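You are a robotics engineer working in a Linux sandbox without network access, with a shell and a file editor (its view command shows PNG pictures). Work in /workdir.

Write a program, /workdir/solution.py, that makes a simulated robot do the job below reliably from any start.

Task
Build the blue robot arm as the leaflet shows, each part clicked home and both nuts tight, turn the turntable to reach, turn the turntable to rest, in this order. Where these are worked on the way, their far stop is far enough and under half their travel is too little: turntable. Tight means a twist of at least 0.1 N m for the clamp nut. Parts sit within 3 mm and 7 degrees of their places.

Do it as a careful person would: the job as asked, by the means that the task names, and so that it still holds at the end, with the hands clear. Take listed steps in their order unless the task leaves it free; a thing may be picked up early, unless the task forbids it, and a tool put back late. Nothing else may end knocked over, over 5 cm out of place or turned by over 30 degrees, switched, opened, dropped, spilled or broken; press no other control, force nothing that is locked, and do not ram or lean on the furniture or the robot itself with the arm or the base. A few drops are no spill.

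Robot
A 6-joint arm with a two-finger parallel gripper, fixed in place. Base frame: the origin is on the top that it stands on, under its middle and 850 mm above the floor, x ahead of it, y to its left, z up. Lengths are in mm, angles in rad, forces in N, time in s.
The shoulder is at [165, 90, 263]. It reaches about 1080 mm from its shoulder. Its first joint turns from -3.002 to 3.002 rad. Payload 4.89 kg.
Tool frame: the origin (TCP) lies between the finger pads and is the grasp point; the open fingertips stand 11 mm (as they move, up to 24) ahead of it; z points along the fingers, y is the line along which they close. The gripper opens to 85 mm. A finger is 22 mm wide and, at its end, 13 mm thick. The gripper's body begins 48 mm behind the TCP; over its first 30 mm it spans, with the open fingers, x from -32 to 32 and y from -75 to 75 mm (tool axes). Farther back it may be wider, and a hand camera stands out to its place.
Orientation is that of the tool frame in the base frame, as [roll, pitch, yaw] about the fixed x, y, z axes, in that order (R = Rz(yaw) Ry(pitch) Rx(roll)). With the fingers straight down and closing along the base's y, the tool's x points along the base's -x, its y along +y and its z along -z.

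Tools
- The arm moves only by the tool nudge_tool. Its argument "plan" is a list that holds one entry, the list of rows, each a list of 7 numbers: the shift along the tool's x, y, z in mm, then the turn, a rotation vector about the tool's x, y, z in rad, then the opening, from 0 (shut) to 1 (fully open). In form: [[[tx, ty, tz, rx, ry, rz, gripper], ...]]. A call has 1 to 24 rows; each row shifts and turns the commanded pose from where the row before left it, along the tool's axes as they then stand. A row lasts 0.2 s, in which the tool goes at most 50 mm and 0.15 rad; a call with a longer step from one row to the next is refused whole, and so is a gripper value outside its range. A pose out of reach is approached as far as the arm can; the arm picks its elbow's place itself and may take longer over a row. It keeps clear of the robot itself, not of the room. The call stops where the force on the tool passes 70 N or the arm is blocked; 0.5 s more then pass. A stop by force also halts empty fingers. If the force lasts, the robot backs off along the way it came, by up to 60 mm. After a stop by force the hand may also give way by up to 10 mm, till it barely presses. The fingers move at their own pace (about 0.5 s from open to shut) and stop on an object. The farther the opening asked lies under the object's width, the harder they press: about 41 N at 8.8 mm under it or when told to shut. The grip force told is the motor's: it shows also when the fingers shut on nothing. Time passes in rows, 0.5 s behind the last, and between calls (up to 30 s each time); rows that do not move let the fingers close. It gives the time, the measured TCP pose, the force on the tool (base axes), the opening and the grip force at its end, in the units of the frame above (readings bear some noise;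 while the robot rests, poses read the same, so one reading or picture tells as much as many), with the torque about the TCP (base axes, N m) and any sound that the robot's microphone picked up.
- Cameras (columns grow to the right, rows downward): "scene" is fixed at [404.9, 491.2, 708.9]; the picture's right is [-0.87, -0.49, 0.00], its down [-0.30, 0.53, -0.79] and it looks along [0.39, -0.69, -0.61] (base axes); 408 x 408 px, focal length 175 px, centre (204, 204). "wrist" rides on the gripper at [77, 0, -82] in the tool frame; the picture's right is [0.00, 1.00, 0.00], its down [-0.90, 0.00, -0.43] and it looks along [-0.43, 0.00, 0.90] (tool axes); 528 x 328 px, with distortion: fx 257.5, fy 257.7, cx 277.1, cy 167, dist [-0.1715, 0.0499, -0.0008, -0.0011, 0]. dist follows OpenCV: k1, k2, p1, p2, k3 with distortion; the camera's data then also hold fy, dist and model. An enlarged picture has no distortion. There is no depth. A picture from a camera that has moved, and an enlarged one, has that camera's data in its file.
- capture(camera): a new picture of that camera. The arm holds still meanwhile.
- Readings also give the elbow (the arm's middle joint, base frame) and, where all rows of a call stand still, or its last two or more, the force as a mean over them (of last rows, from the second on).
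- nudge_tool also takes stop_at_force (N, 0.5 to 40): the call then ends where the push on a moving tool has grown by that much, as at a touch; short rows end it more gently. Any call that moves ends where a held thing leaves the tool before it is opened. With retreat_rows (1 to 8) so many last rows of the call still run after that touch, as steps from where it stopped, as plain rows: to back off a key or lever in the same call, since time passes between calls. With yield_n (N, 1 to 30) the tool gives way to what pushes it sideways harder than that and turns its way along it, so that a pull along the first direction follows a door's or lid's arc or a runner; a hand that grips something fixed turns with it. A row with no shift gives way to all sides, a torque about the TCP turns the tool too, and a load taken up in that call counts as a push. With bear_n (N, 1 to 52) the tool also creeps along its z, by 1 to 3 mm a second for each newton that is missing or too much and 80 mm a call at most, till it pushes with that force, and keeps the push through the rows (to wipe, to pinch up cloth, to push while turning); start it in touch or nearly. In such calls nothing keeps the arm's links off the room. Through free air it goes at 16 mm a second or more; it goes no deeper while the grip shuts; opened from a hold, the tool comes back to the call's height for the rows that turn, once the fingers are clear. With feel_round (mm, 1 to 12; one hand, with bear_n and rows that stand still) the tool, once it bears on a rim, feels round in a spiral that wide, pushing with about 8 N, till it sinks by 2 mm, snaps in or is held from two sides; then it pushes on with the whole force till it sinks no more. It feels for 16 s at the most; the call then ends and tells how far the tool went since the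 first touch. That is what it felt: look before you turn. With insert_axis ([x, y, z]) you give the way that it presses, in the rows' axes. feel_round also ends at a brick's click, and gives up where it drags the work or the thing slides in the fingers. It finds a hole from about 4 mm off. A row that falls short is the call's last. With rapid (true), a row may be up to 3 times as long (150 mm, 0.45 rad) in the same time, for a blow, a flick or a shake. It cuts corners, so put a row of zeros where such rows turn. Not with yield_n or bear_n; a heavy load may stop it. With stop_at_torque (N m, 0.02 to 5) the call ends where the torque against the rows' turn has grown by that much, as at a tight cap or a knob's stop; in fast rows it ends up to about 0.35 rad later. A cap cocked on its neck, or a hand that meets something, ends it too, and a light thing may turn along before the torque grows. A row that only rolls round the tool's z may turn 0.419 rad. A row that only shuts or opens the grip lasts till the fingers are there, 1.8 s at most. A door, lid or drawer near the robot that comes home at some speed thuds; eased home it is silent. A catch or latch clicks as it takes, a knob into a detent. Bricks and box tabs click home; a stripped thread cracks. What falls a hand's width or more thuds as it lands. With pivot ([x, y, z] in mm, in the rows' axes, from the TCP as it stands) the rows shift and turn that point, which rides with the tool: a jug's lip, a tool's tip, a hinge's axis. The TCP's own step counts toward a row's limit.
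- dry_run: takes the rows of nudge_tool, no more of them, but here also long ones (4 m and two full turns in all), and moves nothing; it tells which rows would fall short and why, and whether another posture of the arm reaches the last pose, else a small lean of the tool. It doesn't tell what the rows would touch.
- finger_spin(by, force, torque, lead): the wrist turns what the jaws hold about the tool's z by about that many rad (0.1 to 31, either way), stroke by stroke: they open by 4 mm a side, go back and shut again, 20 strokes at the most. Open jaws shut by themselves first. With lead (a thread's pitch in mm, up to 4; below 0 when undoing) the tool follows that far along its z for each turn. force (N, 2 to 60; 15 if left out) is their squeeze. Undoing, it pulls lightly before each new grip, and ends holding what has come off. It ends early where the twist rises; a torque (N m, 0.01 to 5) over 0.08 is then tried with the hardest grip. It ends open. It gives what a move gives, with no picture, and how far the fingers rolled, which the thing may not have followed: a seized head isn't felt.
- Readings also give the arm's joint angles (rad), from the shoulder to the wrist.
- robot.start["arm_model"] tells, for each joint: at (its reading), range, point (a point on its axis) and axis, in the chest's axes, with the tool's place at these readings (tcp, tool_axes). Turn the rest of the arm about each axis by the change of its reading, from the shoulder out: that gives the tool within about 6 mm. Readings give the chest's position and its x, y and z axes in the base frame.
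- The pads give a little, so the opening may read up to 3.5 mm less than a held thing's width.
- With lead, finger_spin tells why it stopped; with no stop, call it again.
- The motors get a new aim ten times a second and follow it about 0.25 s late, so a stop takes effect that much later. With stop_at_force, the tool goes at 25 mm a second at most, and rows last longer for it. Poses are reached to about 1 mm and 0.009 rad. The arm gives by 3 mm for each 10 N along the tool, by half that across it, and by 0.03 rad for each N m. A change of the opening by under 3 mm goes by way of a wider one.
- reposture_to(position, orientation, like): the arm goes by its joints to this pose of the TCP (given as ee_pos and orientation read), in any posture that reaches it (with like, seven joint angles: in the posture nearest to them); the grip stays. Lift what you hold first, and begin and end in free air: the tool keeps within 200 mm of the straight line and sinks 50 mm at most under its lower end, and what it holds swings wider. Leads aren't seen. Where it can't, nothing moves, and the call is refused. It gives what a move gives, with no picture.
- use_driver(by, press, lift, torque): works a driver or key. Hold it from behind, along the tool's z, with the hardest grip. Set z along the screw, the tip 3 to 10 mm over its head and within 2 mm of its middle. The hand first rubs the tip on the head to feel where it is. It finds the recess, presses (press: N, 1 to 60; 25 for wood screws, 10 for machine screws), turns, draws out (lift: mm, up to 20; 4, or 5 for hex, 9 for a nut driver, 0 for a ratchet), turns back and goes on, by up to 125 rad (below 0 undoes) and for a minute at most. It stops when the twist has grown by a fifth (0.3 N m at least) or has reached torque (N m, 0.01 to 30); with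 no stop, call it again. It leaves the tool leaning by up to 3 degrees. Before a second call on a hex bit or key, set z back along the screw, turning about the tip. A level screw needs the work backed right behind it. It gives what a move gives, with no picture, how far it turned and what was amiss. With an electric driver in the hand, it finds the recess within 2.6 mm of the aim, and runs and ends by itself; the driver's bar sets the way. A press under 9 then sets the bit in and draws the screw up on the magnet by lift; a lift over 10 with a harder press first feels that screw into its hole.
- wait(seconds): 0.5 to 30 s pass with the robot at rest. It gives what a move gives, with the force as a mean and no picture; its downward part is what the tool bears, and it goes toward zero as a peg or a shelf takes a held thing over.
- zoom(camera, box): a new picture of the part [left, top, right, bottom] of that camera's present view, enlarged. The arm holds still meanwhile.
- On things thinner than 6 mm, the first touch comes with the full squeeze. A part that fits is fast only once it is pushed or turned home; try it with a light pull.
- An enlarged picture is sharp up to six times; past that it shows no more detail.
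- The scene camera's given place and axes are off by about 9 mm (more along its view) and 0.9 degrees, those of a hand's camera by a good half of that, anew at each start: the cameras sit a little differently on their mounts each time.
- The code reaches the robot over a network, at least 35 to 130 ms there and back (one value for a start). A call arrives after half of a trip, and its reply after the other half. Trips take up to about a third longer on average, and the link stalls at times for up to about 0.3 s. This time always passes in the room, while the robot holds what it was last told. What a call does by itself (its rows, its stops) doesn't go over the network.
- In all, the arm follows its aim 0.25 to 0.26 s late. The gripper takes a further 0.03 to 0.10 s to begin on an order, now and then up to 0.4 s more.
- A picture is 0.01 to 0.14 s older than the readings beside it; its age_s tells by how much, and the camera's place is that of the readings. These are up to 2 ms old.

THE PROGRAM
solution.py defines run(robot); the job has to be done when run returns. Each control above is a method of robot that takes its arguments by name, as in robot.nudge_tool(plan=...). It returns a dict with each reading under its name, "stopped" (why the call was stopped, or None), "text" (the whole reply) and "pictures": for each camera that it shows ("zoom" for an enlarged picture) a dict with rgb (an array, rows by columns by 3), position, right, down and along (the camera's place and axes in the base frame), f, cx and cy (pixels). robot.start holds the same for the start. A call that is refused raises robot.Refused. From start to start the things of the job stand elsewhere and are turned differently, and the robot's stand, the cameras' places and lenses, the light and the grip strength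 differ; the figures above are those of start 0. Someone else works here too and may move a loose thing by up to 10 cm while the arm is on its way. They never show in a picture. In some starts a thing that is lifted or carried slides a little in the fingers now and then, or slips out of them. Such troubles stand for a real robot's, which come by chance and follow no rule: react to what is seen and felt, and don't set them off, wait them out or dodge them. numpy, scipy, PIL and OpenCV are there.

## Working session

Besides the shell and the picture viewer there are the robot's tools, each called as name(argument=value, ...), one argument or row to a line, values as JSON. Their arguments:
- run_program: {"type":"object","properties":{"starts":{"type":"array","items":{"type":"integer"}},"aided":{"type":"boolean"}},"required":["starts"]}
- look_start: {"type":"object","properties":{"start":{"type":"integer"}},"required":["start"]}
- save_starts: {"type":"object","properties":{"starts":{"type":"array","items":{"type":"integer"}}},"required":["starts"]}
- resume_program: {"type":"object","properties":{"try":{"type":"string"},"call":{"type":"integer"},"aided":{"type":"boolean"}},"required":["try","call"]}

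Start 0 reads:
time: 0.0
ee_pos: [459.7, -262.5, 359.2]
orientation: [3.142, 0.0, -3.141]
wrist_force: [-1.2, 0.3, 0.1]
ft_torque: [0.04, 0.01, 0.02]
width: 85.2
grasp_force: 0.1
joint angles: [-0.866, -0.056, 0.0, 1.847, 1.792, 1.571, -0.866]
elbow: [47.4, 22.0, 684.8]
chest position: [-0.1, -0.1, 262.9]
chest axes: [[1.0, 0.0, 0.0], [0.0, 1.0, 0.0], [0.0, 0.0, 1.0]]
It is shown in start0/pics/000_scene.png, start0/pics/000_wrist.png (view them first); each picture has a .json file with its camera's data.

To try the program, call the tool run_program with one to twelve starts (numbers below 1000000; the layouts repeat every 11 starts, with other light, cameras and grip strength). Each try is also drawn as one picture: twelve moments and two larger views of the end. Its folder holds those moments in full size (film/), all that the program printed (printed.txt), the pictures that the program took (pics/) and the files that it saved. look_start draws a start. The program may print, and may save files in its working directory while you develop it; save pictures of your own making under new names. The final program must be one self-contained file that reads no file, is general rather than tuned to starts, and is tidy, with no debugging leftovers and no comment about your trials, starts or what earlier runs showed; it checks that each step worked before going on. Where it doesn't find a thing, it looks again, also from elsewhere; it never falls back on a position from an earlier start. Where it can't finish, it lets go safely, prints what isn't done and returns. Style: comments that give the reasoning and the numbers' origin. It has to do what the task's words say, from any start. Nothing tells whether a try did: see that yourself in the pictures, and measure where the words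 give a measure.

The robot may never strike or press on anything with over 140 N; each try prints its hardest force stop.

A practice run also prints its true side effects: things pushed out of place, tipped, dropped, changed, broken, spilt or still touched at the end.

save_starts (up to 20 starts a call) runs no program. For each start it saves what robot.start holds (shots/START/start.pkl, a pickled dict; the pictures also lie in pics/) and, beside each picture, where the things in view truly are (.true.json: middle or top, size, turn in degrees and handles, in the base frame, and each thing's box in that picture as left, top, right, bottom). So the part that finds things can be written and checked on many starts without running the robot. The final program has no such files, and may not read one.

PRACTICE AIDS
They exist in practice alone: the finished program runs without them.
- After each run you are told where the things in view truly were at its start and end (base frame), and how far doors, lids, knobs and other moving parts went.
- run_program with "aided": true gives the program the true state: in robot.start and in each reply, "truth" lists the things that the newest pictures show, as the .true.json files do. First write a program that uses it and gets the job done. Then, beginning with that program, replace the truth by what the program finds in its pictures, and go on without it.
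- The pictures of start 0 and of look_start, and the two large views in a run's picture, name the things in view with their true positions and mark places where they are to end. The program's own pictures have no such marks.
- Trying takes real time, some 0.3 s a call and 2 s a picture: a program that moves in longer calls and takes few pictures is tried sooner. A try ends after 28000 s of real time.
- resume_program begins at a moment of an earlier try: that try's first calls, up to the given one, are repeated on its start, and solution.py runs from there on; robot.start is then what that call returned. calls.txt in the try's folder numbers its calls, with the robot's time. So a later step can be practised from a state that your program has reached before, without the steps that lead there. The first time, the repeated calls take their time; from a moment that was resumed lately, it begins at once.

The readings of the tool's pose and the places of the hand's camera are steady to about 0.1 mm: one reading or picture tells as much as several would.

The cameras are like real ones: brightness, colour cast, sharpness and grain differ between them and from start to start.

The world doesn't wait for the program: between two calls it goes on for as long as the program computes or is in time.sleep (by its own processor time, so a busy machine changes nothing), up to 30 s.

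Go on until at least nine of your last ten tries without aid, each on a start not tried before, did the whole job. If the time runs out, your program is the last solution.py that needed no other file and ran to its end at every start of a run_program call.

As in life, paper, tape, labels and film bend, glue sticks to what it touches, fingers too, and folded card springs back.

```bash
cd /workdir; ls -laR . | head -50; cat start0/pics/*.json; nproc; free -g; python3 -V; pip list 2>/dev/null | head -80
```

```text
.:
total 16
drwxr-xr-x  4 agent agent 4096 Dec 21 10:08 .
drwxr-xr-x 22 root  root  4096 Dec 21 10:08 ..
drwxr-xr-x  2 agent agent 4096 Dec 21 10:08 pics
drwxr-xr-x  3 agent agent 4096 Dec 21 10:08 start0

./pics:
total 8
drwxr-xr-x 2 agent agent 4096 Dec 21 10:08 .
drwxr-xr-x 4 agent agent 4096 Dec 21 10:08 ..

./start0:
total 12
drwxr-xr-x 3 agent agent 4096 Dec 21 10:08 .
drwxr-xr-x 4 agent agent 4096 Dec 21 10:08 ..
drwxr-xr-x 2 agent agent 4096 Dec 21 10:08 pics

./start0/pics:
total 524
drwxr-xr-x 2 agent agent   4096 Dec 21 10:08 .
drwxr-xr-x 3 agent agent   4096 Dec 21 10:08 ..
-rw-r--r-- 1 agent agent    194 Jan  1  1970 000_scene.json
-rw-r--r-- 1 agent agent 269294 Jan  1  1970 000_scene.png
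-rw-r--r-- 1 agent agent    272 Jan  1  1970 000_wrist.json
-rw-r--r-- 1 agent agent 246167 Jan  1  1970 000_wrist.png
{"position": [404.9, 491.2, 708.9], "right": [-0.8732, -0.4873, 0.0], "down": [-0.2969, 0.532, -0.793], "along": [0.3864, -0.6925, -0.6092], "f": 174.6, "cx": 204.0, "cy": 204.0, "age_s": 0.055}{"position": [382.7, -262.7, 440.5], "right": [-0.0016, 1.0, -0.0003], "down": [0.9033, 0.0016, 0.429], "along": [0.429, 0.0003, -0.9033], "f": 257.5, "cx": 277.1, "cy": 167.0, "fy": 257.7, "dist": [-0.1715, 0.0499, -0.0008, -0.0011, 0], "model": "radial", "age_s": 0.055}2
               total        used        free      shared  buff/cache   available
Mem:               3           0           3           0           0           3
Swap:              0           0           0
Python 3.13.15
```

View /workdir/start0/pics/000_scene.png

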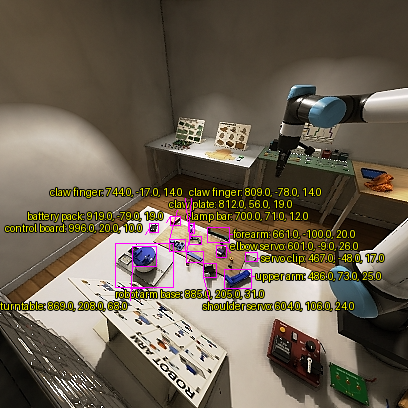

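View /workdir/start0/pics/000_wrist.png

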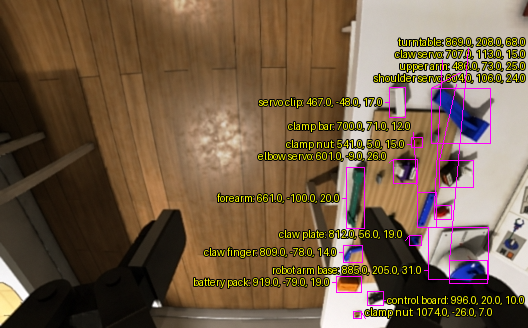

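save_starts(
  starts=[0,1,2,3,4,5,6,7,8,9,10],
)

```text
shots/0: start.pkl, pics/000_scene.true.json, pics/000_wrist.true.json
shots/1: start.pkl, pics/000_scene.true.json, pics/000_wrist.true.json
shots/2: start.pkl, pics/000_scene.true.json, pics/000_wrist.true.json
shots/3: start.pkl, pics/000_scene.true.json, pics/000_wrist.true.json
shots/4: start.pkl, pics/000_scene.true.json, pics/000_wrist.true.json
shots/5: start.pkl, pics/000_scene.true.json, pics/000_wrist.true.json
shots/6: start.pkl, pics/000_scene.true.json, pics/000_wrist.true.json
shots/7: start.pkl, pics/000_scene.true.json, pics/000_wrist.true.json
shots/8: start.pkl, pics/000_scene.true.json, pics/000_wrist.true.json
shots/9: start.pkl, pics/000_scene.true.json, pics/000_wrist.true.json
shots/10: start.pkl, pics/000_scene.true.json, pics/000_wrist.true.json
```

look_start(
  start=1,
)

```text
time: 0.0
ee_pos: [338.1, -405.1, 264.1]
orientation: [3.142, 0.0, -3.141]
wrist_force: [-0.2, 0.7, -0.6]
ft_torque: [0.01, 0.0, 0.02]
width: 85.4
grasp_force: 0.0
joint angles: [-1.246, 0.059, 0.0, 1.991, 2.051, 1.571, -1.246]
elbow: [76.2, -20.8, 685.4]
chest position: [0.0, -0.0, 263.0]
chest axes: [[1.0, 0.0004, 0.0], [-0.0004, 1.0, 0.0], [0.0, 0.0, 1.0]]
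pictures: runs/002_start1/pics/000_scene.png, runs/002_start1/pics/000_wrist.png
```

```bash
cd /workdir; cat shots/0/pics/000_scene.true.json; echo; cat shots/0/pics/000_wrist.true.json; echo; python3 -c "
import pickle
d=pickle.load(open('shots/0/start.pkl','rb'))
for k,v in d.items():
    if k=='pictures':
        for c,p in v.items():
            print(c,{a:(b.shape if hasattr(b,'shape') else b) for a,b in p.items()})
    else: print(k,v)
"; python3 -c "import numpy,scipy,cv2,PIL;print(numpy.__version__,scipy.__version__,cv2.__version__,PIL.__version__)"; which gcc g++ cc; ls -R runs shots | head -40
```

```text
{"time_s": 0.0, "things": [{"name": "robot arm base", "centre": [885.0, 205.0, 31.0], "size": [232.0, 132.0, 62.0], "yaw": 0.0, "tilt": 0, "foot_top_z": [0.0, 62.0], "box": [115, 243, 173, 287]}, {"name": "clamp bar", "centre": [700.0, 71.0, 12.0], "size": [86.0, 16.0, 8.0], "yaw": -3.0, "tilt": 0, "foot_top_z": [8.0, 16.0], "box": [186, 251, 203, 262]}, {"name": "control board", "centre": [996.0, 20.0, 10.0], "size": [56.0, 36.0, 20.0], "yaw": -62.0, "tilt": 0, "foot_top_z": [0.0, 20.0], "box": [149, 223, 158, 232]}, {"name": "battery pack", "centre": [919.0, -79.0, 19.0], "size": [52.0, 30.0, 22.0], "yaw": 81.0, "tilt": 0, "foot_top_z": [8.0, 30.0], "box": [170, 216, 180, 225]}, {"name": "shoulder servo", "centre": [604.0, 106.0, 24.0], "size": [54.0, 51.0, 38.0], "yaw": -144.0, "tilt": 14, "foot_top_z": [-3.0, 52.0], "box": [203, 263, 216, 277]}, {"name": "clamp nut", "centre": [1074.0, -26.0, 7.0], "size": [17.0, 17.0, 13.0], "yaw": -64.0, "tilt": 0, "foot_top_z": [0.0, 13.0]}, {"name": "clamp nut", "centre": [541.0, 5.0, 15.0], "size": [17.0, 17.0, 13.0], "yaw": 59.0, "tilt": 0, "foot_top_z": [8.0, 21.0]}, {"name": "upper arm", "centre": [486.0, 73.0,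 25.0], "size": [44.0, 40.0, 109.0], "yaw": 153.0, "tilt": 90, "foot_top_z": [5.0, 45.0], "box": [224, 269, 251, 288]}, {"name": "elbow servo", "centre": [601.0, -9.0, 26.0], "size": [46.0, 43.0, 35.0], "yaw": -5.0, "tilt": 0, "foot_top_z": [8.0, 43.0], "box": [216, 245, 226, 257]}, {"name": "servo clip", "centre": [467.0, -48.0, 17.0], "size": [48.0, 14.0, 26.0], "yaw": 9.0, "tilt": 10, "foot_top_z": [0.0, 35.0], "box": [245, 252, 257, 261]}, {"name": "forearm", "centre": [661.0, -100.0, 20.0], "size": [124.0, 14.0, 39.0], "yaw": 179.0, "tilt": 0, "foot_top_z": [0.0, 39.0], "box": [207, 227, 229, 242]}, {"name": "claw plate", "centre": [812.0, 56.0, 19.0], "size": [76.0, 50.0, 22.0], "yaw": 3.0, "tilt": 0, "foot_top_z": [8.0, 30.0], "box": [169, 239, 185, 251]}, {"name": "claw servo", "centre": [707.0, 113.0, 15.0], "size": [12.0, 32.0, 30.0], "yaw": -156.0, "tilt": 0, "foot_top_z": [0.0, 30.0]}, {"name": "claw finger", "centre": [809.0, -78.0, 14.0], "size": [66.0, 26.0, 12.0], "yaw": 131.0, "tilt": 0, "foot_top_z": [8.0, 20.0], "box": [189, 223, 194, 233]}, {"name": "claw finger", "centre": [744.0, -17.0, 14.0], "size": [66.0, 26.0, 12.0], "yaw": -4.0, "tilt": 0, "foot_top_z": [8.0, 20.0], "box": [189, 236, 201, 244]}, {"name": "turntable", "centre": [869.0, 208.0, 68.0], "handles": [[903.0, 221.0, 79.0]], "moves": "turns", "axis": [0.0, 0.0, 1.0], "pivot": [869.0, 205.0, 63.0], "now": 0.0, "shut_open": [0.0, 120.0], "box": [132, 246, 156, 266]}]}
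{"time_s": 0.0, "things": [{"name": "robot arm base", "centre": [885.0, 205.0, 31.0], "size": [232.0, 132.0, 62.0], "yaw": 0.0, "tilt": 0, "foot_top_z": [0.0, 62.0], "box": [428, 227, 488, 279]}, {"name": "clamp bar", "centre": [700.0, 71.0, 12.0], "size": [86.0, 16.0, 8.0], "yaw": -3.0, "tilt": 0, "foot_top_z": [8.0, 16.0], "box": [417, 192, 436, 227]}, {"name": "control board", "centre": [996.0, 20.0, 10.0], "size": [56.0, 36.0, 20.0], "yaw": -62.0, "tilt": 0, "foot_top_z": [0.0, 20.0], "box": [367, 291, 383, 305]}, {"name": "battery pack", "centre": [919.0, -79.0, 19.0], "size": [52.0, 30.0, 22.0], "yaw": 81.0, "tilt": 0, "foot_top_z": [8.0, 30.0], "box": [336, 276, 361, 292]}, {"name": "shoulder servo", "centre": [604.0, 106.0, 24.0], "size": [54.0, 51.0, 38.0], "yaw": -144.0, "tilt": 14, "foot_top_z": [-3.0, 52.0], "box": [439, 160, 473, 187]}, {"name": "clamp nut", "centre": [1074.0, -26.0, 7.0], "size": [17.0, 17.0, 13.0], "yaw": -64.0, "tilt": 0, "foot_top_z": [0.0, 13.0], "box": [353, 311, 361, 318]}, {"name": "clamp nut", "centre": [541.0, 5.0, 15.0], "size": [17.0, 17.0, 13.0], "yaw": 59.0, "tilt": 0, "foot_top_z": [8.0, 21.0], "box": [411, 137, 422, 147]}, {"name": "upper arm", "centre": [486.0, 73.0, 25.0], "size": [44.0, 40.0, 109.0], "yaw": 153.0, "tilt": 90, "foot_top_z": [5.0, 45.0], "box": [431, 88, 490, 143]}, {"name": "elbow servo", "centre": [601.0, -9.0, 26.0], "size": [46.0, 43.0, 35.0], "yaw": -5.0, "tilt": 0, "foot_top_z": [8.0, 43.0], "box": [393, 159, 417, 183]}, {"name": "servo clip", "centre": [467.0, -48.0, 17.0], "size": [48.0, 14.0, 26.0], "yaw": 9.0, "tilt": 10, "foot_top_z": [0.0, 35.0], "box": [389, 87, 405, 117]}, {"name": "forearm", "centre": [661.0, -100.0, 20.0], "size": [124.0, 14.0, 39.0], "yaw": 179.0, "tilt": 0, "foot_top_z": [0.0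, 39.0], "box": [346, 167, 364, 228]}, {"name": "claw plate", "centre": [812.0, 56.0, 19.0], "size": [76.0, 50.0, 22.0], "yaw": 3.0, "tilt": 0, "foot_top_z": [8.0, 30.0], "box": [409, 235, 421, 245]}, {"name": "claw servo", "centre": [707.0, 113.0, 15.0], "size": [12.0, 32.0, 30.0], "yaw": -156.0, "tilt": 0, "foot_top_z": [0.0, 30.0], "box": [434, 205, 451, 219]}, {"name": "claw finger", "centre": [809.0, -78.0, 14.0], "size": [66.0, 26.0, 12.0], "yaw": 131.0, "tilt": 0, "foot_top_z": [8.0, 20.0], "box": [343, 245, 362, 262]}, {"name": "claw finger", "centre": [744.0, -17.0, 14.0], "size": [66.0, 26.0, 12.0], "yaw": -4.0, "tilt": 0, "foot_top_z": [8.0, 20.0]}, {"name": "turntable", "centre": [869.0, 208.0, 68.0], "handles": [[903.0, 221.0, 79.0]], "moves": "turns", "axis": [0.0, 0.0, 1.0], "pivot": [869.0, 205.0, 63.0], "now": 0.0, "shut_open": [0.0, 120.0], "box": [449, 260, 487, 283]}]}
stopped None
text time: 0.0
ee_pos: [459.7, -262.5, 359.2]
orientation: [3.142, 0.0, -3.141]
wrist_force: [-1.2, 0.3, 0.1]
ft_torque: [0.04, 0.01, 0.02]
width: 85.2
grasp_force: 0.1
joint angles: [-0.866, -0.056, 0.0, 1.847, 1.792, 1.571, -0.866]
elbow: [47.4, 22.0, 684.8]
chest position: [-0.1, -0.1, 262.9]
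chest axes: [[1.0, 0.0, 0.0], [0.0, 1.0, 0.0], [0.0, 0.0, 1.0]]
time 0.0
ee_pos [459.7, -262.5, 359.2]
orientation [3.142, 0.0, -3.141]
wrist_force [-1.2, 0.3, 0.1]
ft_torque [0.04, 0.01, 0.02]
width 85.2
grasp_force 0.1
joint angles [-0.866, -0.056, 0.0, 1.847, 1.792, 1.571, -0.866]
elbow [47.4, 22.0, 684.8]
chest position [-0.1, -0.1, 262.9]
chest axes [[1.0, 0.0, 0.0], [0.0, 1.0, 0.0], [0.0, 0.0, 1.0]]
scene {'position': (3,), 'right': (3,), 'down': (3,), 'along': (3,), 'f': 174.6, 'cx': 204.0, 'cy': 204.0, 'age_s': 0.055, 'rgb': (408, 408, 3)}
wrist {'position': (3,), 'right': (3,), 'down': (3,), 'along': (3,), 'f': 257.5, 'cx': 277.1, 'cy': 167.0, 'fy': 257.7, 'dist': (5,), 'model': 'radial', 'age_s': 0.055, 'rgb': (328, 528, 3)}
arm_model {'at': [-0.86499, -0.05498, 0.0, 1.84708, 1.79193, 1.5708, -0.86499], 'range': [[-2.96706, 2.96706], [-1.65806, 1.95477], [0.0, 0.0], [0.03491, 2.86234], [-1.15192, 4.76475], [-2.96706, 2.96706], [-3.05433, 3.05433]], 'point': [[60.0, 0.0, 0.0], [165.0, 89.5, 0.0], [165.0, 89.5, 0.0], [50.2, 22.3, 424.4], [298.2, -268.8, 338.4], [394.9, -186.4, 338.4], [459.7, -262.5, 238.4]], 'axis': [[0.0, 0.0, 1.0], [0.7611, 0.6486, 0.0], [0.0, 0.0, 0.0], [0.7611, 0.6486, 0.0], [-0.7611, -0.6486, 0.0], [-0.6486, 0.7611, 0.0], [0.0, 0.0001, -1.0]], 'slides': [False, False, False, False, False, False, False], 'tcp': [459.7, -262.5, 96.3], 'tool_axes': [[-1.0, 0.0001, 0.0], [0.0001, 1.0, 0.0001], [0.0, 0.0001, -1.0]]}
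2.3.5 1.16.1 4.12.0 12.3.0
runs:
002_start1

runs/002_start1:
pics

runs/002_start1/pics:
000_scene.json
000_scene.png
000_wrist.json
000_wrist.png

shots:
0
1
10
2
3
4
5
6
7
8
9

shots/0:
pics
start.pkl

shots/0/pics:
000_scene.json
000_scene.png
000_scene.true.json
000_wrist.json
000_wrist.png
000_wrist.true.json

shots/1:
pics
start.pklwhich: no gcc in (/usr/local/sbin:/usr/local/bin:/usr/sbin:/usr/bin:/sbin:/bin)
which: no g++ in (/usr/local/sbin:/usr/local/bin:/usr/sbin:/usr/bin:/sbin:/bin)
which: no cc in (/usr/local/sbin:/usr/local/bin:/usr/sbin:/usr/bin:/sbin:/bin)
```

View /workdir/runs/002_start1/pics/000_scene.png

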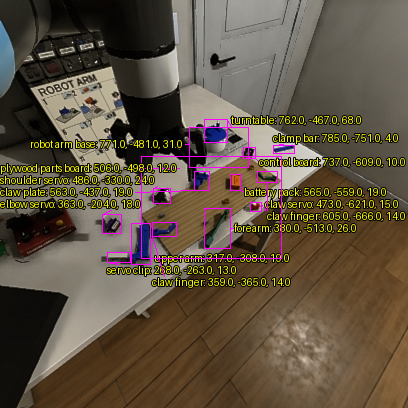

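```bash
cd /workdir; cat > show_all.py <<'E'
import pickle, json, numpy as np, cv2
ims=[]
for s in range(11):
    d=pickle.load(open(f'shots/{s}/start.pkl','rb'))
    p=d['pictures']['scene']
    print(s,'ee',d['ee_pos'],d['orientation'],'cam',p['position'],p['along'],p['f'],p['rgb'].shape, d['pictures']['wrist']['rgb'].shape, d['pictures']['wrist']['f'], d['pictures']['wrist']['dist'])
    ims.append(p['rgb'])
    T={}
    for c in('scene','wrist'):
        for t in json.load(open(f'shots/{s}/pics/000_{c}.true.json'))['things']:
            T[(t['name'],tuple(t['centre']))]=t
    for k,t in sorted(T.items()):
        print('   ',t['name'],t['centre'],t.get('size'),t.get('yaw'),t.get('tilt'),t.get('foot_top_z'),t.get('handles',''),t.get('pivot',''),t.get('now',''),t.get('shut_open',''))
ims.append(ims[0]*0)
ims=[cv2.resize(i,(408,408)) for i in ims]
M=np.vstack([np.hstack(ims[i*4:i*4+4]) for i in range(3)])
cv2.imwrite('all.png',M[...,::-1])
E
python3 show_all.py
```

```text
0 ee [459.7, -262.5, 359.2] [3.142, 0.0, -3.141] cam [404.9 491.2 708.9] [ 0.3864 -0.6925 -0.6092] 174.6 (408, 408, 3) (328, 528, 3) 257.5 [-0.1715  0.0499 -0.0008 -0.0011  0.    ]
    battery pack [919.0, -79.0, 19.0] [52.0, 30.0, 22.0] 81.0 0 [8.0, 30.0]    
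    clamp bar [700.0, 71.0, 12.0] [86.0, 16.0, 8.0] -3.0 0 [8.0, 16.0]    
    clamp nut [541.0, 5.0, 15.0] [17.0, 17.0, 13.0] 59.0 0 [8.0, 21.0]    
    clamp nut [1074.0, -26.0, 7.0] [17.0, 17.0, 13.0] -64.0 0 [0.0, 13.0]    
    claw finger [744.0, -17.0, 14.0] [66.0, 26.0, 12.0] -4.0 0 [8.0, 20.0]    
    claw finger [809.0, -78.0, 14.0] [66.0, 26.0, 12.0] 131.0 0 [8.0, 20.0]    
    claw plate [812.0, 56.0, 19.0] [76.0, 50.0, 22.0] 3.0 0 [8.0, 30.0]    
    claw servo [707.0, 113.0, 15.0] [12.0, 32.0, 30.0] -156.0 0 [0.0, 30.0]    
    control board [996.0, 20.0, 10.0] [56.0, 36.0, 20.0] -62.0 0 [0.0, 20.0]    
    elbow servo [601.0, -9.0, 26.0] [46.0, 43.0, 35.0] -5.0 0 [8.0, 43.0]    
    forearm [661.0, -100.0, 20.0] [124.0, 14.0, 39.0] 179.0 0 [0.0, 39.0]    
    robot arm base [885.0, 205.0, 31.0] [232.0, 132.0, 62.0] 0.0 0 [0.0, 62.0]    
    servo clip [467.0, -48.0, 17.0] [48.0, 14.0, 26.0] 9.0 10 [0.0, 35.0]    
    shoulder servo [604.0, 106.0, 24.0] [54.0, 51.0, 38.0] -144.0 14 [-3.0, 52.0]    
    turntable [869.0, 208.0, 68.0] None None None None [[903.0, 221.0, 79.0]] [869.0, 205.0, 63.0] 0.0 [0.0, 120.0]
    upper arm [486.0, 73.0, 25.0] [44.0, 40.0, 109.0] 153.0 90 [5.0, 45.0]    
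1 ee [338.1, -405.1, 264.1] [3.142, 0.0, -3.141] cam [  57.8 -499.1  546.6] [ 0.6114  0.0678 -0.7884] 209.9 (408, 408, 3) (328, 528, 3) 257.5 [-0.1715  0.0499 -0.0008 -0.0011  0.    ]
    battery pack [565.0, -559.0, 19.0] [52.0, 30.0, 22.0] 1.0 0 [8.0, 30.0]    
    clamp bar [785.0, -751.0, 4.0] [86.0, 16.0, 8.0] -66.0 0 [0.0, 8.0]    
    clamp nut [482.0, -534.0, 15.0] [17.0, 17.0, 13.0] 172.0 0 [8.0, 21.0]    
    claw finger [359.0, -365.0, 14.0] [66.0, 26.0, 12.0] 122.0 0 [8.0, 20.0]    
    claw finger [605.0, -666.0, 14.0] [66.0, 26.0, 12.0] -110.0 0 [8.0, 20.0]    
    claw plate [563.0, -437.0, 19.0] [76.0, 50.0, 22.0] 170.0 0 [8.0, 30.0]    
    claw servo [473.0, -621.0, 15.0] [12.0, 32.0, 30.0] -166.0 0 [0.0, 30.0]    
    control board [737.0, -609.0, 10.0] [56.0, 36.0, 20.0] 165.0 0 [0.0, 20.0]    
    elbow servo [363.0, -204.0, 18.0] [46.0, 43.0, 35.0] 167.0 0 [0.0, 35.0]    
    forearm [380.0, -513.0, 26.0] [124.0, 14.0, 39.0] 157.0 13 [0.0, 51.0]    
    plywood parts board [506.0, -498.0, 12.0] [450.0, 176.0, 24.0] -45.0 0 [0.0, 24.0]    
    robot arm base [771.0, -481.0, 31.0] [232.0, 132.0, 62.0] -45.0 0 [0.0, 62.0]    
    servo clip [268.0, -263.0, 13.0] [48.0, 14.0, 26.0] -83.0 0 [0.0, 27.0]    
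    shoulder servo [486.0, -330.0, 24.0] [54.0, 51.0, 38.0] -15.0 10 [-1.0, 49.0]    
    turntable [762.0, -467.0, 68.0] None None None None [[795.0, -482.0, 79.0]] [760.0, -469.0, 63.0] 0.0 [0.0, 120.0]
    upper arm [317.0, -308.0, 19.0] [44.0, 40.0, 109.0] -70.0 92 [-3.0, 41.0]    
2 ee [505.1, -270.8, 330.9] [-3.141, 0.0, 3.141] cam [226.3 493.5 707.7] [ 0.4902 -0.5128 -0.7048] 208.8 (408, 408, 3) (328, 528, 3) 257.5 [-0.1715  0.0499 -0.0008 -0.0011  0.    ]
    battery pack [861.0, -67.0, 19.0] [52.0, 30.0, 22.0] 19.0 0 [8.0, 30.0]    
    clamp bar [447.0, -101.0, 4.0] [86.0, 16.0, 8.0] -5.0 0 [0.0, 8.0]    
    clamp nut [592.0, -109.0, 7.0] [17.0, 17.0, 13.0] -123.0 0 [0.0, 13.0]    
    clamp nut [934.0, -23.0, 15.0] [17.0, 17.0, 13.0] 81.0 0 [8.0, 21.0]    
    claw finger [696.0, -15.0, 14.0] [66.0, 26.0, 12.0] 24.0 0 [8.0, 20.0]    
    claw finger [735.0, 118.0, 11.0] [66.0, 26.0, 12.0] 83.0 8 [0.0, 21.0]    
    claw plate [830.0, 70.0, 19.0] [76.0, 50.0, 22.0] 148.0 0 [8.0, 30.0]    
    claw servo [683.0, 40.0, 23.0] [12.0, 32.0, 30.0] 179.0 0 [8.0, 38.0]    
    control board [914.0, 78.0, 18.0] [56.0, 36.0, 20.0] -80.0 0 [8.0, 28.0]    
    elbow servo [584.0, 62.0, 26.0] [46.0, 43.0, 35.0] -168.0 0 [8.0, 43.0]    
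    forearm [505.0, -35.0, 28.0] [124.0, 14.0, 39.0] -30.0 0 [8.0, 47.0]    
    robot arm base [885.0, 205.0, 31.0] [232.0, 132.0, 62.0] 0.0 0 [0.0, 62.0]    
    servo clip [666.0, 127.0, 13.0] [48.0, 14.0, 26.0] -2.0 0 [0.0, 27.0]    
    shoulder servo [426.0, 126.0, 19.0] [54.0, 51.0, 38.0] 71.0 0 [0.0, 38.0]    
    turntable [869.0, 208.0, 68.0] None None None None [[903.0, 221.0, 79.0]] [869.0, 205.0, 63.0] 0.0 [0.0, 120.0]
    upper arm [521.0, 110.0, 23.0] [44.0, 40.0, 109.0] 91.0 93 [-4.0, 51.0]    
3 ee [219.6, -386.8, 358.5] [3.141, 0.0, 3.141] cam [ 224.1 -644.9  705.7] [ 0.3248  0.396  -0.8589] 173.3 (408, 408, 3) (328, 528, 3) 257.5 [-0.1715  0.0499 -0.0008 -0.0011  0.    ]
    battery pack [566.0, -658.0, 19.0] [52.0, 30.0, 22.0] 131.0 0 [8.0, 30.0]    
    clamp bar [552.0, -410.0, 11.0] [86.0, 16.0, 8.0] 29.0 9 [0.0, 22.0]    
    clamp nut [285.0, -224.0, 7.0] [17.0, 17.0, 13.0] -34.0 0 [0.0, 13.0]    
    clamp nut [532.0, -507.0, 15.0] [17.0, 17.0, 13.0] 121.0 0 [8.0, 21.0]    
    claw finger [664.0, -537.0, 14.0] [66.0, 26.0, 12.0] 177.0 0 [8.0, 20.0]    
    claw finger [734.0, -654.0, 6.0] [66.0, 26.0, 12.0] -55.0 0 [0.0, 12.0]    
    claw plate [835.0, -707.0, 11.0] [76.0, 50.0, 22.0] 170.0 0 [0.0, 22.0]    
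    claw servo [614.0, -437.0, 15.0] [12.0, 32.0, 30.0] -63.0 0 [0.0, 30.0]    
    control board [594.0, -583.0, 18.0] [56.0, 36.0, 20.0] 61.0 0 [8.0, 28.0]    
    elbow servo [490.0, -347.0, 24.0] [46.0, 43.0, 35.0] 173.0 21 [-4.0, 51.0]    
    forearm [372.0, -434.0, 28.0] [124.0, 14.0, 39.0] 62.0 0 [8.0, 47.0]    
    robot arm base [771.0, -481.0, 31.0] [232.0, 132.0, 62.0] -45.0 0 [0.0, 62.0]    
    servo clip [494.0, -472.0, 21.0] [48.0, 14.0, 26.0] 35.0 0 [8.0, 35.0]    
    shoulder servo [476.0, -608.0, 25.0] [54.0, 51.0, 38.0] 137.0 15 [0.0, 50.0]    
    turntable [762.0, -467.0, 68.0] None None None None [[795.0, -482.0, 79.0]] [759.0, -470.0, 63.0] 0.0 [0.0, 120.0]
    upper arm [352.0, -327.0, 25.0] [44.0, 40.0, 109.0] -2.0 90 [5.0, 45.0]    
4 ee [497.7, 50.6, 334.5] [-3.142, 0.0, -3.141] cam [226.7 494.4 707.4] [ 0.5247 -0.4433 -0.7268] 210.7 (408, 408, 3) (328, 528, 3) 257.5 [-0.1715  0.0499 -0.0008 -0.0011  0.    ]
    battery pack [1052.0, -49.0, 11.0] [52.0, 30.0, 22.0] -68.0 0 [0.0, 22.0]    
    clamp bar [719.0, 1.0, 12.0] [86.0, 16.0, 8.0] -143.0 0 [8.0, 16.0]    
    clamp nut [474.0, 12.0, 7.0] [17.0, 17.0, 13.0] 162.0 0 [0.0, 13.0]    
    clamp nut [748.0, -110.0, 7.0] [17.0, 17.0, 13.0] -57.0 0 [0.0, 13.0]    
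    claw finger [848.0, 71.0, 14.0] [66.0, 26.0, 12.0] 73.0 0 [8.0, 20.0]    
    claw finger [974.0, -27.0, 6.0] [66.0, 26.0, 12.0] -7.0 0 [0.0, 12.0]    
    claw plate [1022.0, 65.0, 11.0] [76.0, 50.0, 22.0] -161.0 0 [0.0, 22.0]    
    claw servo [803.0, 9.0, 23.0] [12.0, 32.0, 30.0] 121.0 0 [8.0, 38.0]    
    control board [674.0, 128.0, 10.0] [56.0, 36.0, 20.0] 13.0 0 [0.0, 20.0]    
    elbow servo [418.0, 21.0, 18.0] [46.0, 43.0, 35.0] -163.0 0 [0.0, 35.0]    
    forearm [632.0, -118.0, 7.0] [124.0, 14.0, 39.0] -165.0 90 [0.0, 14.0]    
    robot arm base [885.0, 205.0, 31.0] [232.0, 132.0, 62.0] 0.0 0 [0.0, 62.0]    
    servo clip [568.0, -16.0, 21.0] [48.0, 14.0, 26.0] -152.0 0 [8.0, 35.0]    
    shoulder servo [811.0, -84.0, 27.0] [54.0, 51.0, 38.0] -88.0 0 [8.0, 46.0]    
    turntable [869.0, 208.0, 68.0] None None None None [[903.0, 221.0, 79.0]] [869.0, 205.0, 63.0] 0.0 [0.0, 120.0]
    upper arm [459.0, 78.0, 23.0] [44.0, 40.0, 109.0] 79.0 86 [0.0, 47.0]    
5 ee [559.1, -239.7, 351.6] [-3.14, 0.0, 3.141] cam [228.9 492.2 551.7] [ 0.6916 -0.6057 -0.3934] 198.2 (408, 408, 3) (328, 528, 3) 257.5 [-0.1715  0.0499 -0.0008 -0.0011  0.    ]
    battery pack [927.0, -17.0, 19.0] [52.0, 30.0, 22.0] 38.0 0 [8.0, 30.0]    
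    clamp bar [1030.0, 37.0, 4.0] [86.0, 16.0, 8.0] 98.0 0 [0.0, 8.0]    
    clamp nut [482.0, 123.0, 7.0] [17.0, 17.0, 13.0] 177.0 0 [0.0, 13.0]    
    clamp nut [859.0, -95.0, 7.0] [17.0, 17.0, 13.0] -144.0 0 [0.0, 13.0]    
    claw finger [525.0, -13.0, 14.0] [66.0, 26.0, 12.0] -70.0 0 [8.0, 20.0]    
    claw finger [805.0, -52.0, 14.0] [66.0, 26.0, 12.0] 0.0 0 [8.0, 20.0]    
    claw plate [793.0, 76.0, 19.0] [76.0, 50.0, 22.0] 163.0 0 [8.0, 30.0]    
    claw servo [807.0, -4.0, 23.0] [12.0, 32.0, 30.0] -46.0 0 [8.0, 38.0]    
    control board [896.0, 52.0, 18.0] [56.0, 36.0, 20.0] 88.0 0 [8.0, 28.0]    
    elbow servo [700.0, -16.0, 26.0] [46.0, 43.0, 35.0] -65.0 0 [8.0, 43.0]    
    forearm [697.0, -97.0, 20.0] [124.0, 14.0, 39.0] 175.0 0 [0.0, 39.0]    
    robot arm base [885.0, 205.0, 31.0] [232.0, 132.0, 62.0] 0.0 0 [0.0, 62.0]    
    servo clip [447.0, 41.0, 13.0] [48.0, 14.0, 26.0] -170.0 0 [0.0, 27.0]    
    shoulder servo [574.0, 106.0, 25.0] [54.0, 51.0, 38.0] 32.0 11 [-1.0, 50.0]    
    turntable [869.0, 208.0, 68.0] None None None None [[903.0, 221.0, 79.0]] [869.0, 205.0, 63.0] 0.0 [0.0, 120.0]
    upper arm [670.0, 117.0, 23.0] [44.0, 40.0, 109.0] -54.0 87 [-2.0, 47.0]    
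6 ee [578.0, 95.9, 339.5] [-3.141, 0.0, -3.142] cam [ 407.2 -640.3  552.9] [ 0.5665  0.7541 -0.3323] 178.5 (408, 408, 3) (328, 528, 3) 257.5 [-0.1715  0.0499 -0.0008 -0.0011  0.    ]
    battery pack [899.0, -88.0, 18.0] [52.0, 30.0, 22.0] -49.0 15 [0.0, 36.0]    
    clamp bar [486.0, 129.0, 4.0] [86.0, 16.0, 8.0] -40.0 0 [0.0, 8.0]    
    clamp nut [516.0, 24.0, 15.0] [17.0, 17.0, 13.0] 14.0 0 [8.0, 21.0]    
    clamp nut [947.0, 29.0, 7.0] [17.0, 17.0, 13.0] 97.0 0 [0.0, 13.0]    
    claw finger [805.0, -52.0, 14.0] [66.0, 26.0, 12.0] 0.0 0 [8.0, 20.0]    
    claw finger [922.0, -21.0, 14.0] [66.0, 26.0, 12.0] 7.0 0 [8.0, 20.0]    
    claw plate [812.0, 52.0, 19.0] [76.0, 50.0, 22.0] 90.0 0 [8.0, 30.0]    
    claw servo [694.0, -102.0, 15.0] [12.0, 32.0, 30.0] 50.0 0 [0.0, 30.0]    
    control board [908.0, 88.0, 18.0] [56.0, 36.0, 20.0] -145.0 0 [8.0, 28.0]    
    elbow servo [437.0, 13.0, 18.0] [46.0, 43.0, 35.0] 30.0 0 [0.0, 35.0]    
    forearm [628.0, -50.0, 28.0] [124.0, 14.0, 39.0] 176.0 0 [8.0, 47.0]    
    robot arm base [959.0, 208.0, 31.0] [232.0, 132.0, 62.0] -2.0 0 [0.0, 62.0]    
    servo clip [410.0, -50.0, 13.0] [48.0, 14.0, 26.0] 177.0 0 [0.0, 27.0]    
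    shoulder servo [594.0, 83.0, 27.0] [54.0, 51.0, 38.0] -51.0 0 [8.0, 46.0]    
    turntable [943.0, 212.0, 68.0] None None None None [[977.0, 224.0, 79.0]] [943.0, 209.0, 63.0] 0.0 [0.0, 120.0]
    upper arm [714.0, -48.0, 27.0] [44.0, 40.0, 109.0] -24.0 93 [4.0, 50.0]    
7 ee [544.6, 28.0, 282.0] [-3.142, 0.0, 3.141] cam [403.6 492.3 547.6] [ 0.2819 -0.6009 -0.748 ] 165.7 (408, 408, 3) (328, 528, 3) 257.5 [-0.1715  0.0499 -0.0008 -0.0011  0.    ]
    battery pack [619.0, -89.0, 18.0] [52.0, 30.0, 22.0] 79.0 15 [0.0, 36.0]    
    clamp bar [858.0, 41.0, 9.0] [86.0, 16.0, 8.0] -179.0 7 [0.0, 18.0]    
    clamp nut [798.0, 4.0, 15.0] [17.0, 17.0, 13.0] 179.0 0 [8.0, 21.0]    
    claw finger [604.0, 105.0, 10.0] [66.0, 26.0, 12.0] -167.0 15 [-3.0, 23.0]    
    claw finger [722.0, 0.0, 14.0] [66.0, 26.0, 12.0] 179.0 0 [8.0, 20.0]    
    claw plate [712.0, 56.0, 19.0] [76.0, 50.0, 22.0] 3.0 0 [8.0, 30.0]    
    claw servo [459.0, -100.0, 15.0] [12.0, 32.0, 30.0] -61.0 0 [0.0, 30.0]    
    control board [965.0, 53.0, 10.0] [56.0, 36.0, 20.0] 121.0 0 [0.0, 20.0]    
    elbow servo [358.0, -35.0, 18.0] [46.0, 43.0, 35.0] -103.0 0 [0.0, 35.0]    
    forearm [719.0, -85.0, 28.0] [124.0, 14.0, 39.0] -164.0 0 [8.0, 47.0]    
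    plywood parts board [610.0, 5.0, 12.0] [450.0, 176.0, 24.0] 0.0 0 [0.0, 24.0]    
    robot arm base [867.0, 200.0, 31.0] [232.0, 132.0, 62.0] -3.0 0 [0.0, 62.0]    
    servo clip [555.0, -46.0, 21.0] [48.0, 14.0, 26.0] 121.0 0 [8.0, 35.0]    
    shoulder servo [519.0, 128.0, 19.0] [54.0, 51.0, 38.0] 85.0 0 [0.0, 38.0]    
    turntable [851.0, 204.0, 68.0] None None None None [[886.0, 215.0, 79.0]] [851.0, 201.0, 63.0] 0.0 [0.0, 120.0]
    upper arm [421.0, 69.0, 27.0] [44.0, 40.0, 109.0] 110.0 92 [5.0, 49.0]    
8 ee [444.9, -46.4, 263.3] [-3.141, 0.0, 3.142] cam [ 224.4 -489.   551.8] [ 0.3421  0.8593 -0.3802] 155.6 (408, 408, 3) (328, 528, 3) 257.5 [-0.1715  0.0499 -0.0008 -0.0011  0.    ]
    battery pack [962.0, 33.0, 15.0] [52.0, 30.0, 22.0] 16.0 10 [0.0, 30.0]    
    clamp bar [562.0, -51.0, 12.0] [86.0, 16.0, 8.0] -64.0 0 [8.0, 16.0]    
    clamp nut [726.0, 52.0, 15.0] [17.0, 17.0, 13.0] 46.0 0 [8.0, 21.0]    
    clamp nut [995.0, 100.0, 7.0] [17.0, 17.0, 13.0] -125.0 0 [0.0, 13.0]    
    claw finger [713.0, -58.0, 14.0] [66.0, 26.0, 12.0] 0.0 0 [8.0, 20.0]    
    claw finger [822.0, -67.0, 14.0] [66.0, 26.0, 12.0] -114.0 0 [8.0, 20.0]    
    claw plate [1075.0, 20.0, 11.0] [76.0, 50.0, 22.0] 25.0 0 [0.0, 22.0]    
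    claw servo [796.0, 93.0, 23.0] [12.0, 32.0, 30.0] 43.0 0 [8.0, 38.0]    
    control board [877.0, 53.0, 18.0] [56.0, 36.0, 20.0] 63.0 0 [8.0, 28.0]    
    elbow servo [460.0, 131.0, 18.0] [46.0, 43.0, 35.0] 163.0 0 [0.0, 35.0]    
    forearm [429.0, -34.0, 20.0] [124.0, 14.0, 39.0] -138.0 0 [0.0, 39.0]    
    robot arm base [885.0, 205.0, 31.0] [232.0, 132.0, 62.0] 0.0 0 [0.0, 62.0]    
    servo clip [876.0, -69.0, 17.0] [48.0, 14.0, 26.0] -112.0 10 [0.0, 35.0]    
    shoulder servo [575.0, 131.0, 19.0] [54.0, 51.0, 38.0] 166.0 0 [0.0, 38.0]    
    turntable [869.0, 208.0, 68.0] None None None None [[903.0, 221.0, 79.0]] [869.0, 205.0, 63.0] 0.0 [0.0, 120.0]
    upper arm [685.0, 97.0, 27.0] [44.0, 40.0, 109.0] -71.0 92 [5.0, 49.0]    
9 ee [542.0, -58.9, 277.3] [-3.141, 0.0, -3.142] cam [227.1 493.  548.6] [ 0.5513 -0.5476 -0.6295] 201.6 (408, 408, 3) (328, 528, 3) 257.5 [-0.1715  0.0499 -0.0008 -0.0011  0.    ]
    battery pack [889.0, -93.0, 17.0] [52.0, 30.0, 22.0] 43.0 13 [0.0, 34.0]    
    clamp bar [703.0, 108.0, 10.0] [86.0, 16.0, 8.0] 70.0 8 [0.0, 20.0]    
    clamp nut [411.0, -20.0, 7.0] [17.0, 17.0, 13.0] 136.0 0 [0.0, 13.0]    
    clamp nut [463.0, 123.0, 7.0] [17.0, 17.0, 13.0] 25.0 0 [0.0, 13.0]    
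    claw finger [756.0, -3.0, 14.0] [66.0, 26.0, 12.0] 4.0 0 [8.0, 20.0]    
    claw finger [994.0, -52.0, 6.0] [66.0, 26.0, 12.0] 140.0 0 [0.0, 12.0]    
    claw plate [863.0, 44.0, 19.0] [76.0, 50.0, 22.0] 88.0 0 [8.0, 30.0]    
    claw servo [816.0, 112.0, 15.0] [12.0, 32.0, 30.0] 81.0 0 [0.0, 30.0]    
    control board [1037.0, 71.0, 10.0] [56.0, 36.0, 20.0] 175.0 0 [0.0, 20.0]    
    elbow servo [601.0, -9.0, 26.0] [46.0, 43.0, 35.0] -5.0 0 [8.0, 43.0]    
    forearm [596.0, -109.0, 10.0] [124.0, 14.0, 39.0] 152.0 101 [-7.0, 26.0]    
    robot arm base [885.0, 205.0, 31.0] [232.0, 132.0, 62.0] 0.0 0 [0.0, 62.0]    
    servo clip [758.0, -104.0, 13.0] [48.0, 14.0, 26.0] -172.0 0 [0.0, 27.0]    
    shoulder servo [500.0, -73.0, 27.0] [54.0, 51.0, 38.0] 164.0 0 [8.0, 46.0]    
    turntable [869.0, 208.0, 68.0] None None None None [[903.0, 221.0, 79.0]] [869.0, 205.0, 63.0] 0.0 [0.0, 120.0]
    upper arm [444.0, 58.0, 23.0] [44.0, 40.0, 109.0] -119.0 97 [-4.0, 49.0]    
10 ee [408.7, 424.7, 324.4] [-3.141, 0.0, 3.141] cam [ 406.  -489.7  551.9] [ 0.4619  0.8062 -0.3697] 167.3 (408, 408, 3) (328, 528, 3) 257.5 [-0.1715  0.0499 -0.0008 -0.0011  0.    ]
    battery pack [909.0, -60.0, 19.0] [52.0, 30.0, 22.0] -65.0 0 [8.0, 30.0]    
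    clamp bar [415.0, 101.0, 4.0] [86.0, 16.0, 8.0] 61.0 0 [0.0, 8.0]    
    clamp nut [466.0, -59.0, 8.0] [17.0, 17.0, 13.0] -84.0 90 [-4.0, 20.0]    
    clamp nut [618.0, 29.0, 15.0] [17.0, 17.0, 13.0] 132.0 0 [8.0, 21.0]    
    claw finger [805.0, 105.0, 10.0] [66.0, 26.0, 12.0] 177.0 23 [-1.0, 21.0]    
    claw plate [820.0, -14.0, 19.0] [76.0, 50.0, 22.0] -100.0 0 [8.0, 30.0]    
    claw servo [645.0, 125.0, 15.0] [12.0, 32.0, 30.0] 156.0 0 [0.0, 30.0]    
    control board [896.0, 52.0, 18.0] [56.0, 36.0, 20.0] 88.0 0 [8.0, 28.0]    
    elbow servo [419.0, -20.0, 18.0] [46.0, 43.0, 35.0] -21.0 0 [0.0, 35.0]    
    forearm [726.0, -52.0, 28.0] [124.0, 14.0, 39.0] 55.0 0 [8.0, 47.0]    
    relay [441.0, 580.0, 303.0] [19.0, 16.0, 16.0] 0.0 0 [295.0, 311.0]    
    robot arm base [885.0, 205.0, 31.0] [232.0, 132.0, 62.0] 0.0 0 [0.0, 62.0]    
    servo clip [723.0, 127.0, 13.0] [48.0, 14.0, 26.0] 21.0 0 [0.0, 27.0]    
    shoulder servo [515.0, 112.0, 23.0] [54.0, 51.0, 38.0] 102.0 12 [-2.0, 49.0]    
    turntable [869.0, 208.0, 68.0] None None None None [[903.0, 221.0, 79.0]] [869.0, 205.0, 63.0] 0.0 [0.0, 120.0]
    upper arm [521.0, -11.0, 27.0] [44.0, 40.0, 109.0] -45.0 92 [5.0, 49.0]    
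```

View /workdir/all.png

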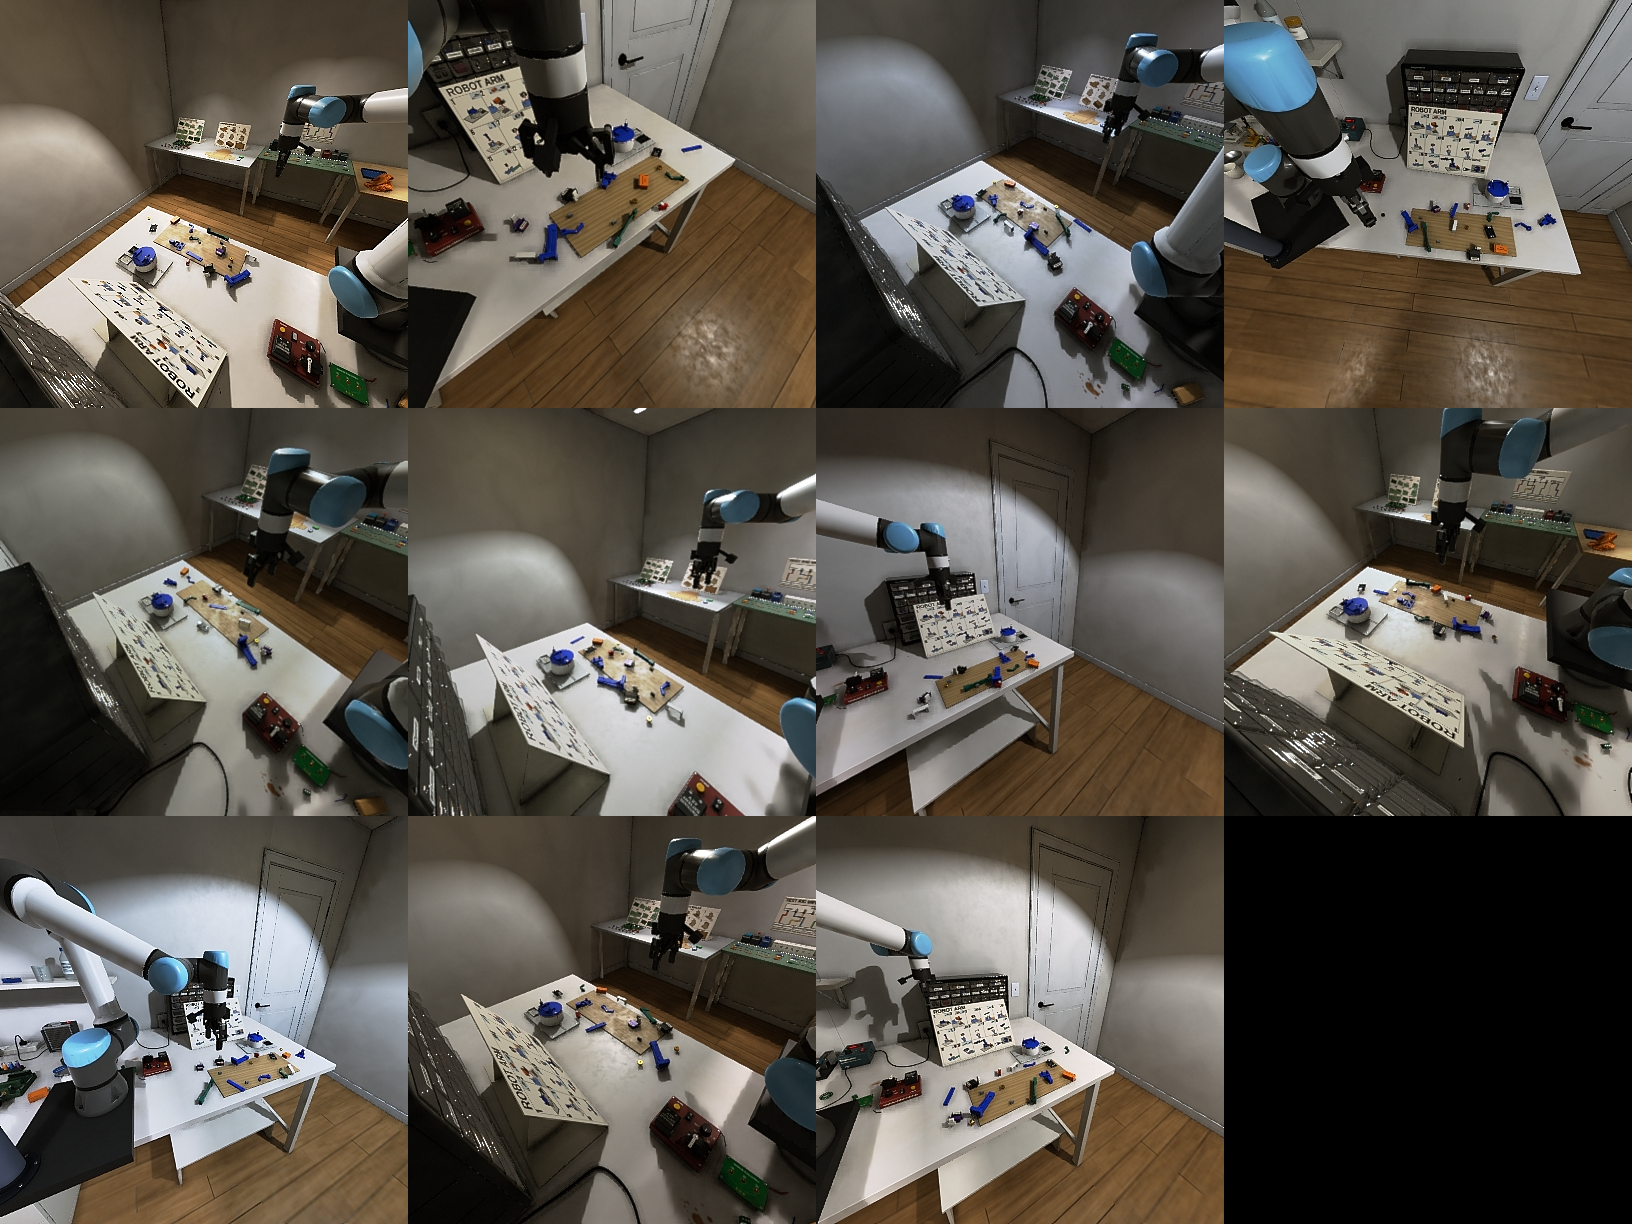

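```bash
cd /workdir; cat > pre.py <<'E'
import numpy as np, cv2, pickle
from scipy.spatial.transform import Rotation as Rot
def Rof(r): return Rot.from_euler('xyz', r['orientation']).as_matrix()
def unit(v):
    v=np.asarray(v,float); return v/np.linalg.norm(v)
def frame(z,x):
    z=unit(z); x=np.asarray(x,float); x=unit(x-z*(x@z)); return np.column_stack([x,np.cross(z,x),z])
def down(yaw): return frame([0,0,-1],[np.cos(yaw),np.sin(yaw),0])
class Arm:
    def __init__(s,robot):
        s.robot=robot; s.r=robot.start; s.g=1.0; s.n=0
    @property
    def p(s): return np.array(s.r['ee_pos'],float)
    @property
    def R(s): return Rof(s.r)
    def rows(s,p0,R0,p1,R1,step=45,turn=0.14):
        rv=Rot.from_matrix(R0.T@R1).as_rotvec()
        n=max(1,int(np.ceil(max(np.linalg.norm(p1-p0)/step,np.linalg.norm(rv)/turn))))
        out=[];R=R0.copy();dR=Rot.from_rotvec(rv/n).as_matrix()
        for i in range(n):
            out.append([*map(float,R.T@(p1-p0)/n),*map(float,rv/n),s.g]);R=R@dR
        return out
    def go(s,p,R=None,step=45,turn=0.14,**kw):
        R=s.R if R is None else R
        rows=s.rows(s.p,s.R,np.array(p,float),R,step,turn)
        for i in range(0,len(rows),24):
            s.r=s.robot.nudge_tool(plan=[rows[i:i+24]],**kw)
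            if s.r['stopped']: print('STOP',s.r['stopped']);break
        return s.r
    def save(s,name,r):
        pickle.dump(r,open(name+'.pkl','wb'))
        for c,p in r['pictures'].items():
            cv2.imwrite(f'{name}_{c}.png',p['rgb'][...,::-1])
    def cam_pose(s,target,along,dist,up=(0,0,1)):
        """tool pose with the camera looking along `along` at target"""
        al=unit(along); dn=-np.asarray(up,float); dn=unit(dn-al*(dn@al)); rt=np.cross(dn,al)
        C=np.column_stack([rt,dn,al]); Ct=np.column_stack([[0,1,0],unit([-0.9033,0,-0.429]),unit([-0.429,0,0.9033])])
        R=C@Ct.T
        return np.asarray(target,float)-al*dist-R@np.array([77,0,-82.]),R
E
python3 - <<'E'
import pickle,numpy as np
d=pickle.load(open('/workdir/shots/0/start.pkl','rb'));p=d['pictures']['scene']
def ray(u,v): return p['along']+p['right']*(u-p['cx'])/p['f']+p['down']*(v-p['cy'])/p['f']
for u,v in[(140,283),(228,355),(68,279),(195,405)]:
    r=ray(u,v)
    for z in(0,200,250,300): print((u,v),z,(p['position']+r*(z-p['position'][2])/r[2]).round())
E
cat > e1.py <<'E'
def run(robot):
    a=Arm(robot)
    p,R=a.cam_pose([650,370,130],[0,1,-0.6],400)
    print(p,R)
    a.go([600,0,380],down(-np.pi/2))
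    print(a.r['text'],a.r.keys(),a.r['pictures'].keys())
    a.go(p,R)
    print(a.r['text'])
    r=robot.capture(camera='wrist'); a.save('leaf',r); print(r['text'])
    r=robot.zoom(camera='wrist',box=[130,10,420,300]); a.save('leafz',r); print(r['text'],{k:v for k,v in r['pictures']['zoom'].items() if k!='rgb'},r['pictures']['zoom']['rgb'].shape)
E
cat pre.py e1.py > solution.py
```

```text
(140, 283) 0 [824. 291.   0.]
(140, 283) 200 [706. 348. 200.]
(140, 283) 250 [676. 362. 250.]
(140, 283) 300 [647. 376. 300.]
(228, 355) 0 [410. 327.   0.]
(228, 355) 200 [409. 374. 200.]
(228, 355) 250 [408. 385. 250.]
(228, 355) 300 [408. 397. 300.]
(68, 279) 0 [1106.  428.    0.]
(68, 279) 200 [908. 446. 200.]
(68, 279) 250 [859. 450. 250.]
(68, 279) 300 [809. 455. 300.]
(195, 405) 0 [447. 466.   0.]
(195, 405) 200 [435. 473. 200.]
(195, 405) 250 [432. 475. 250.]
(195, 405) 300 [429. 476. 300.]
```

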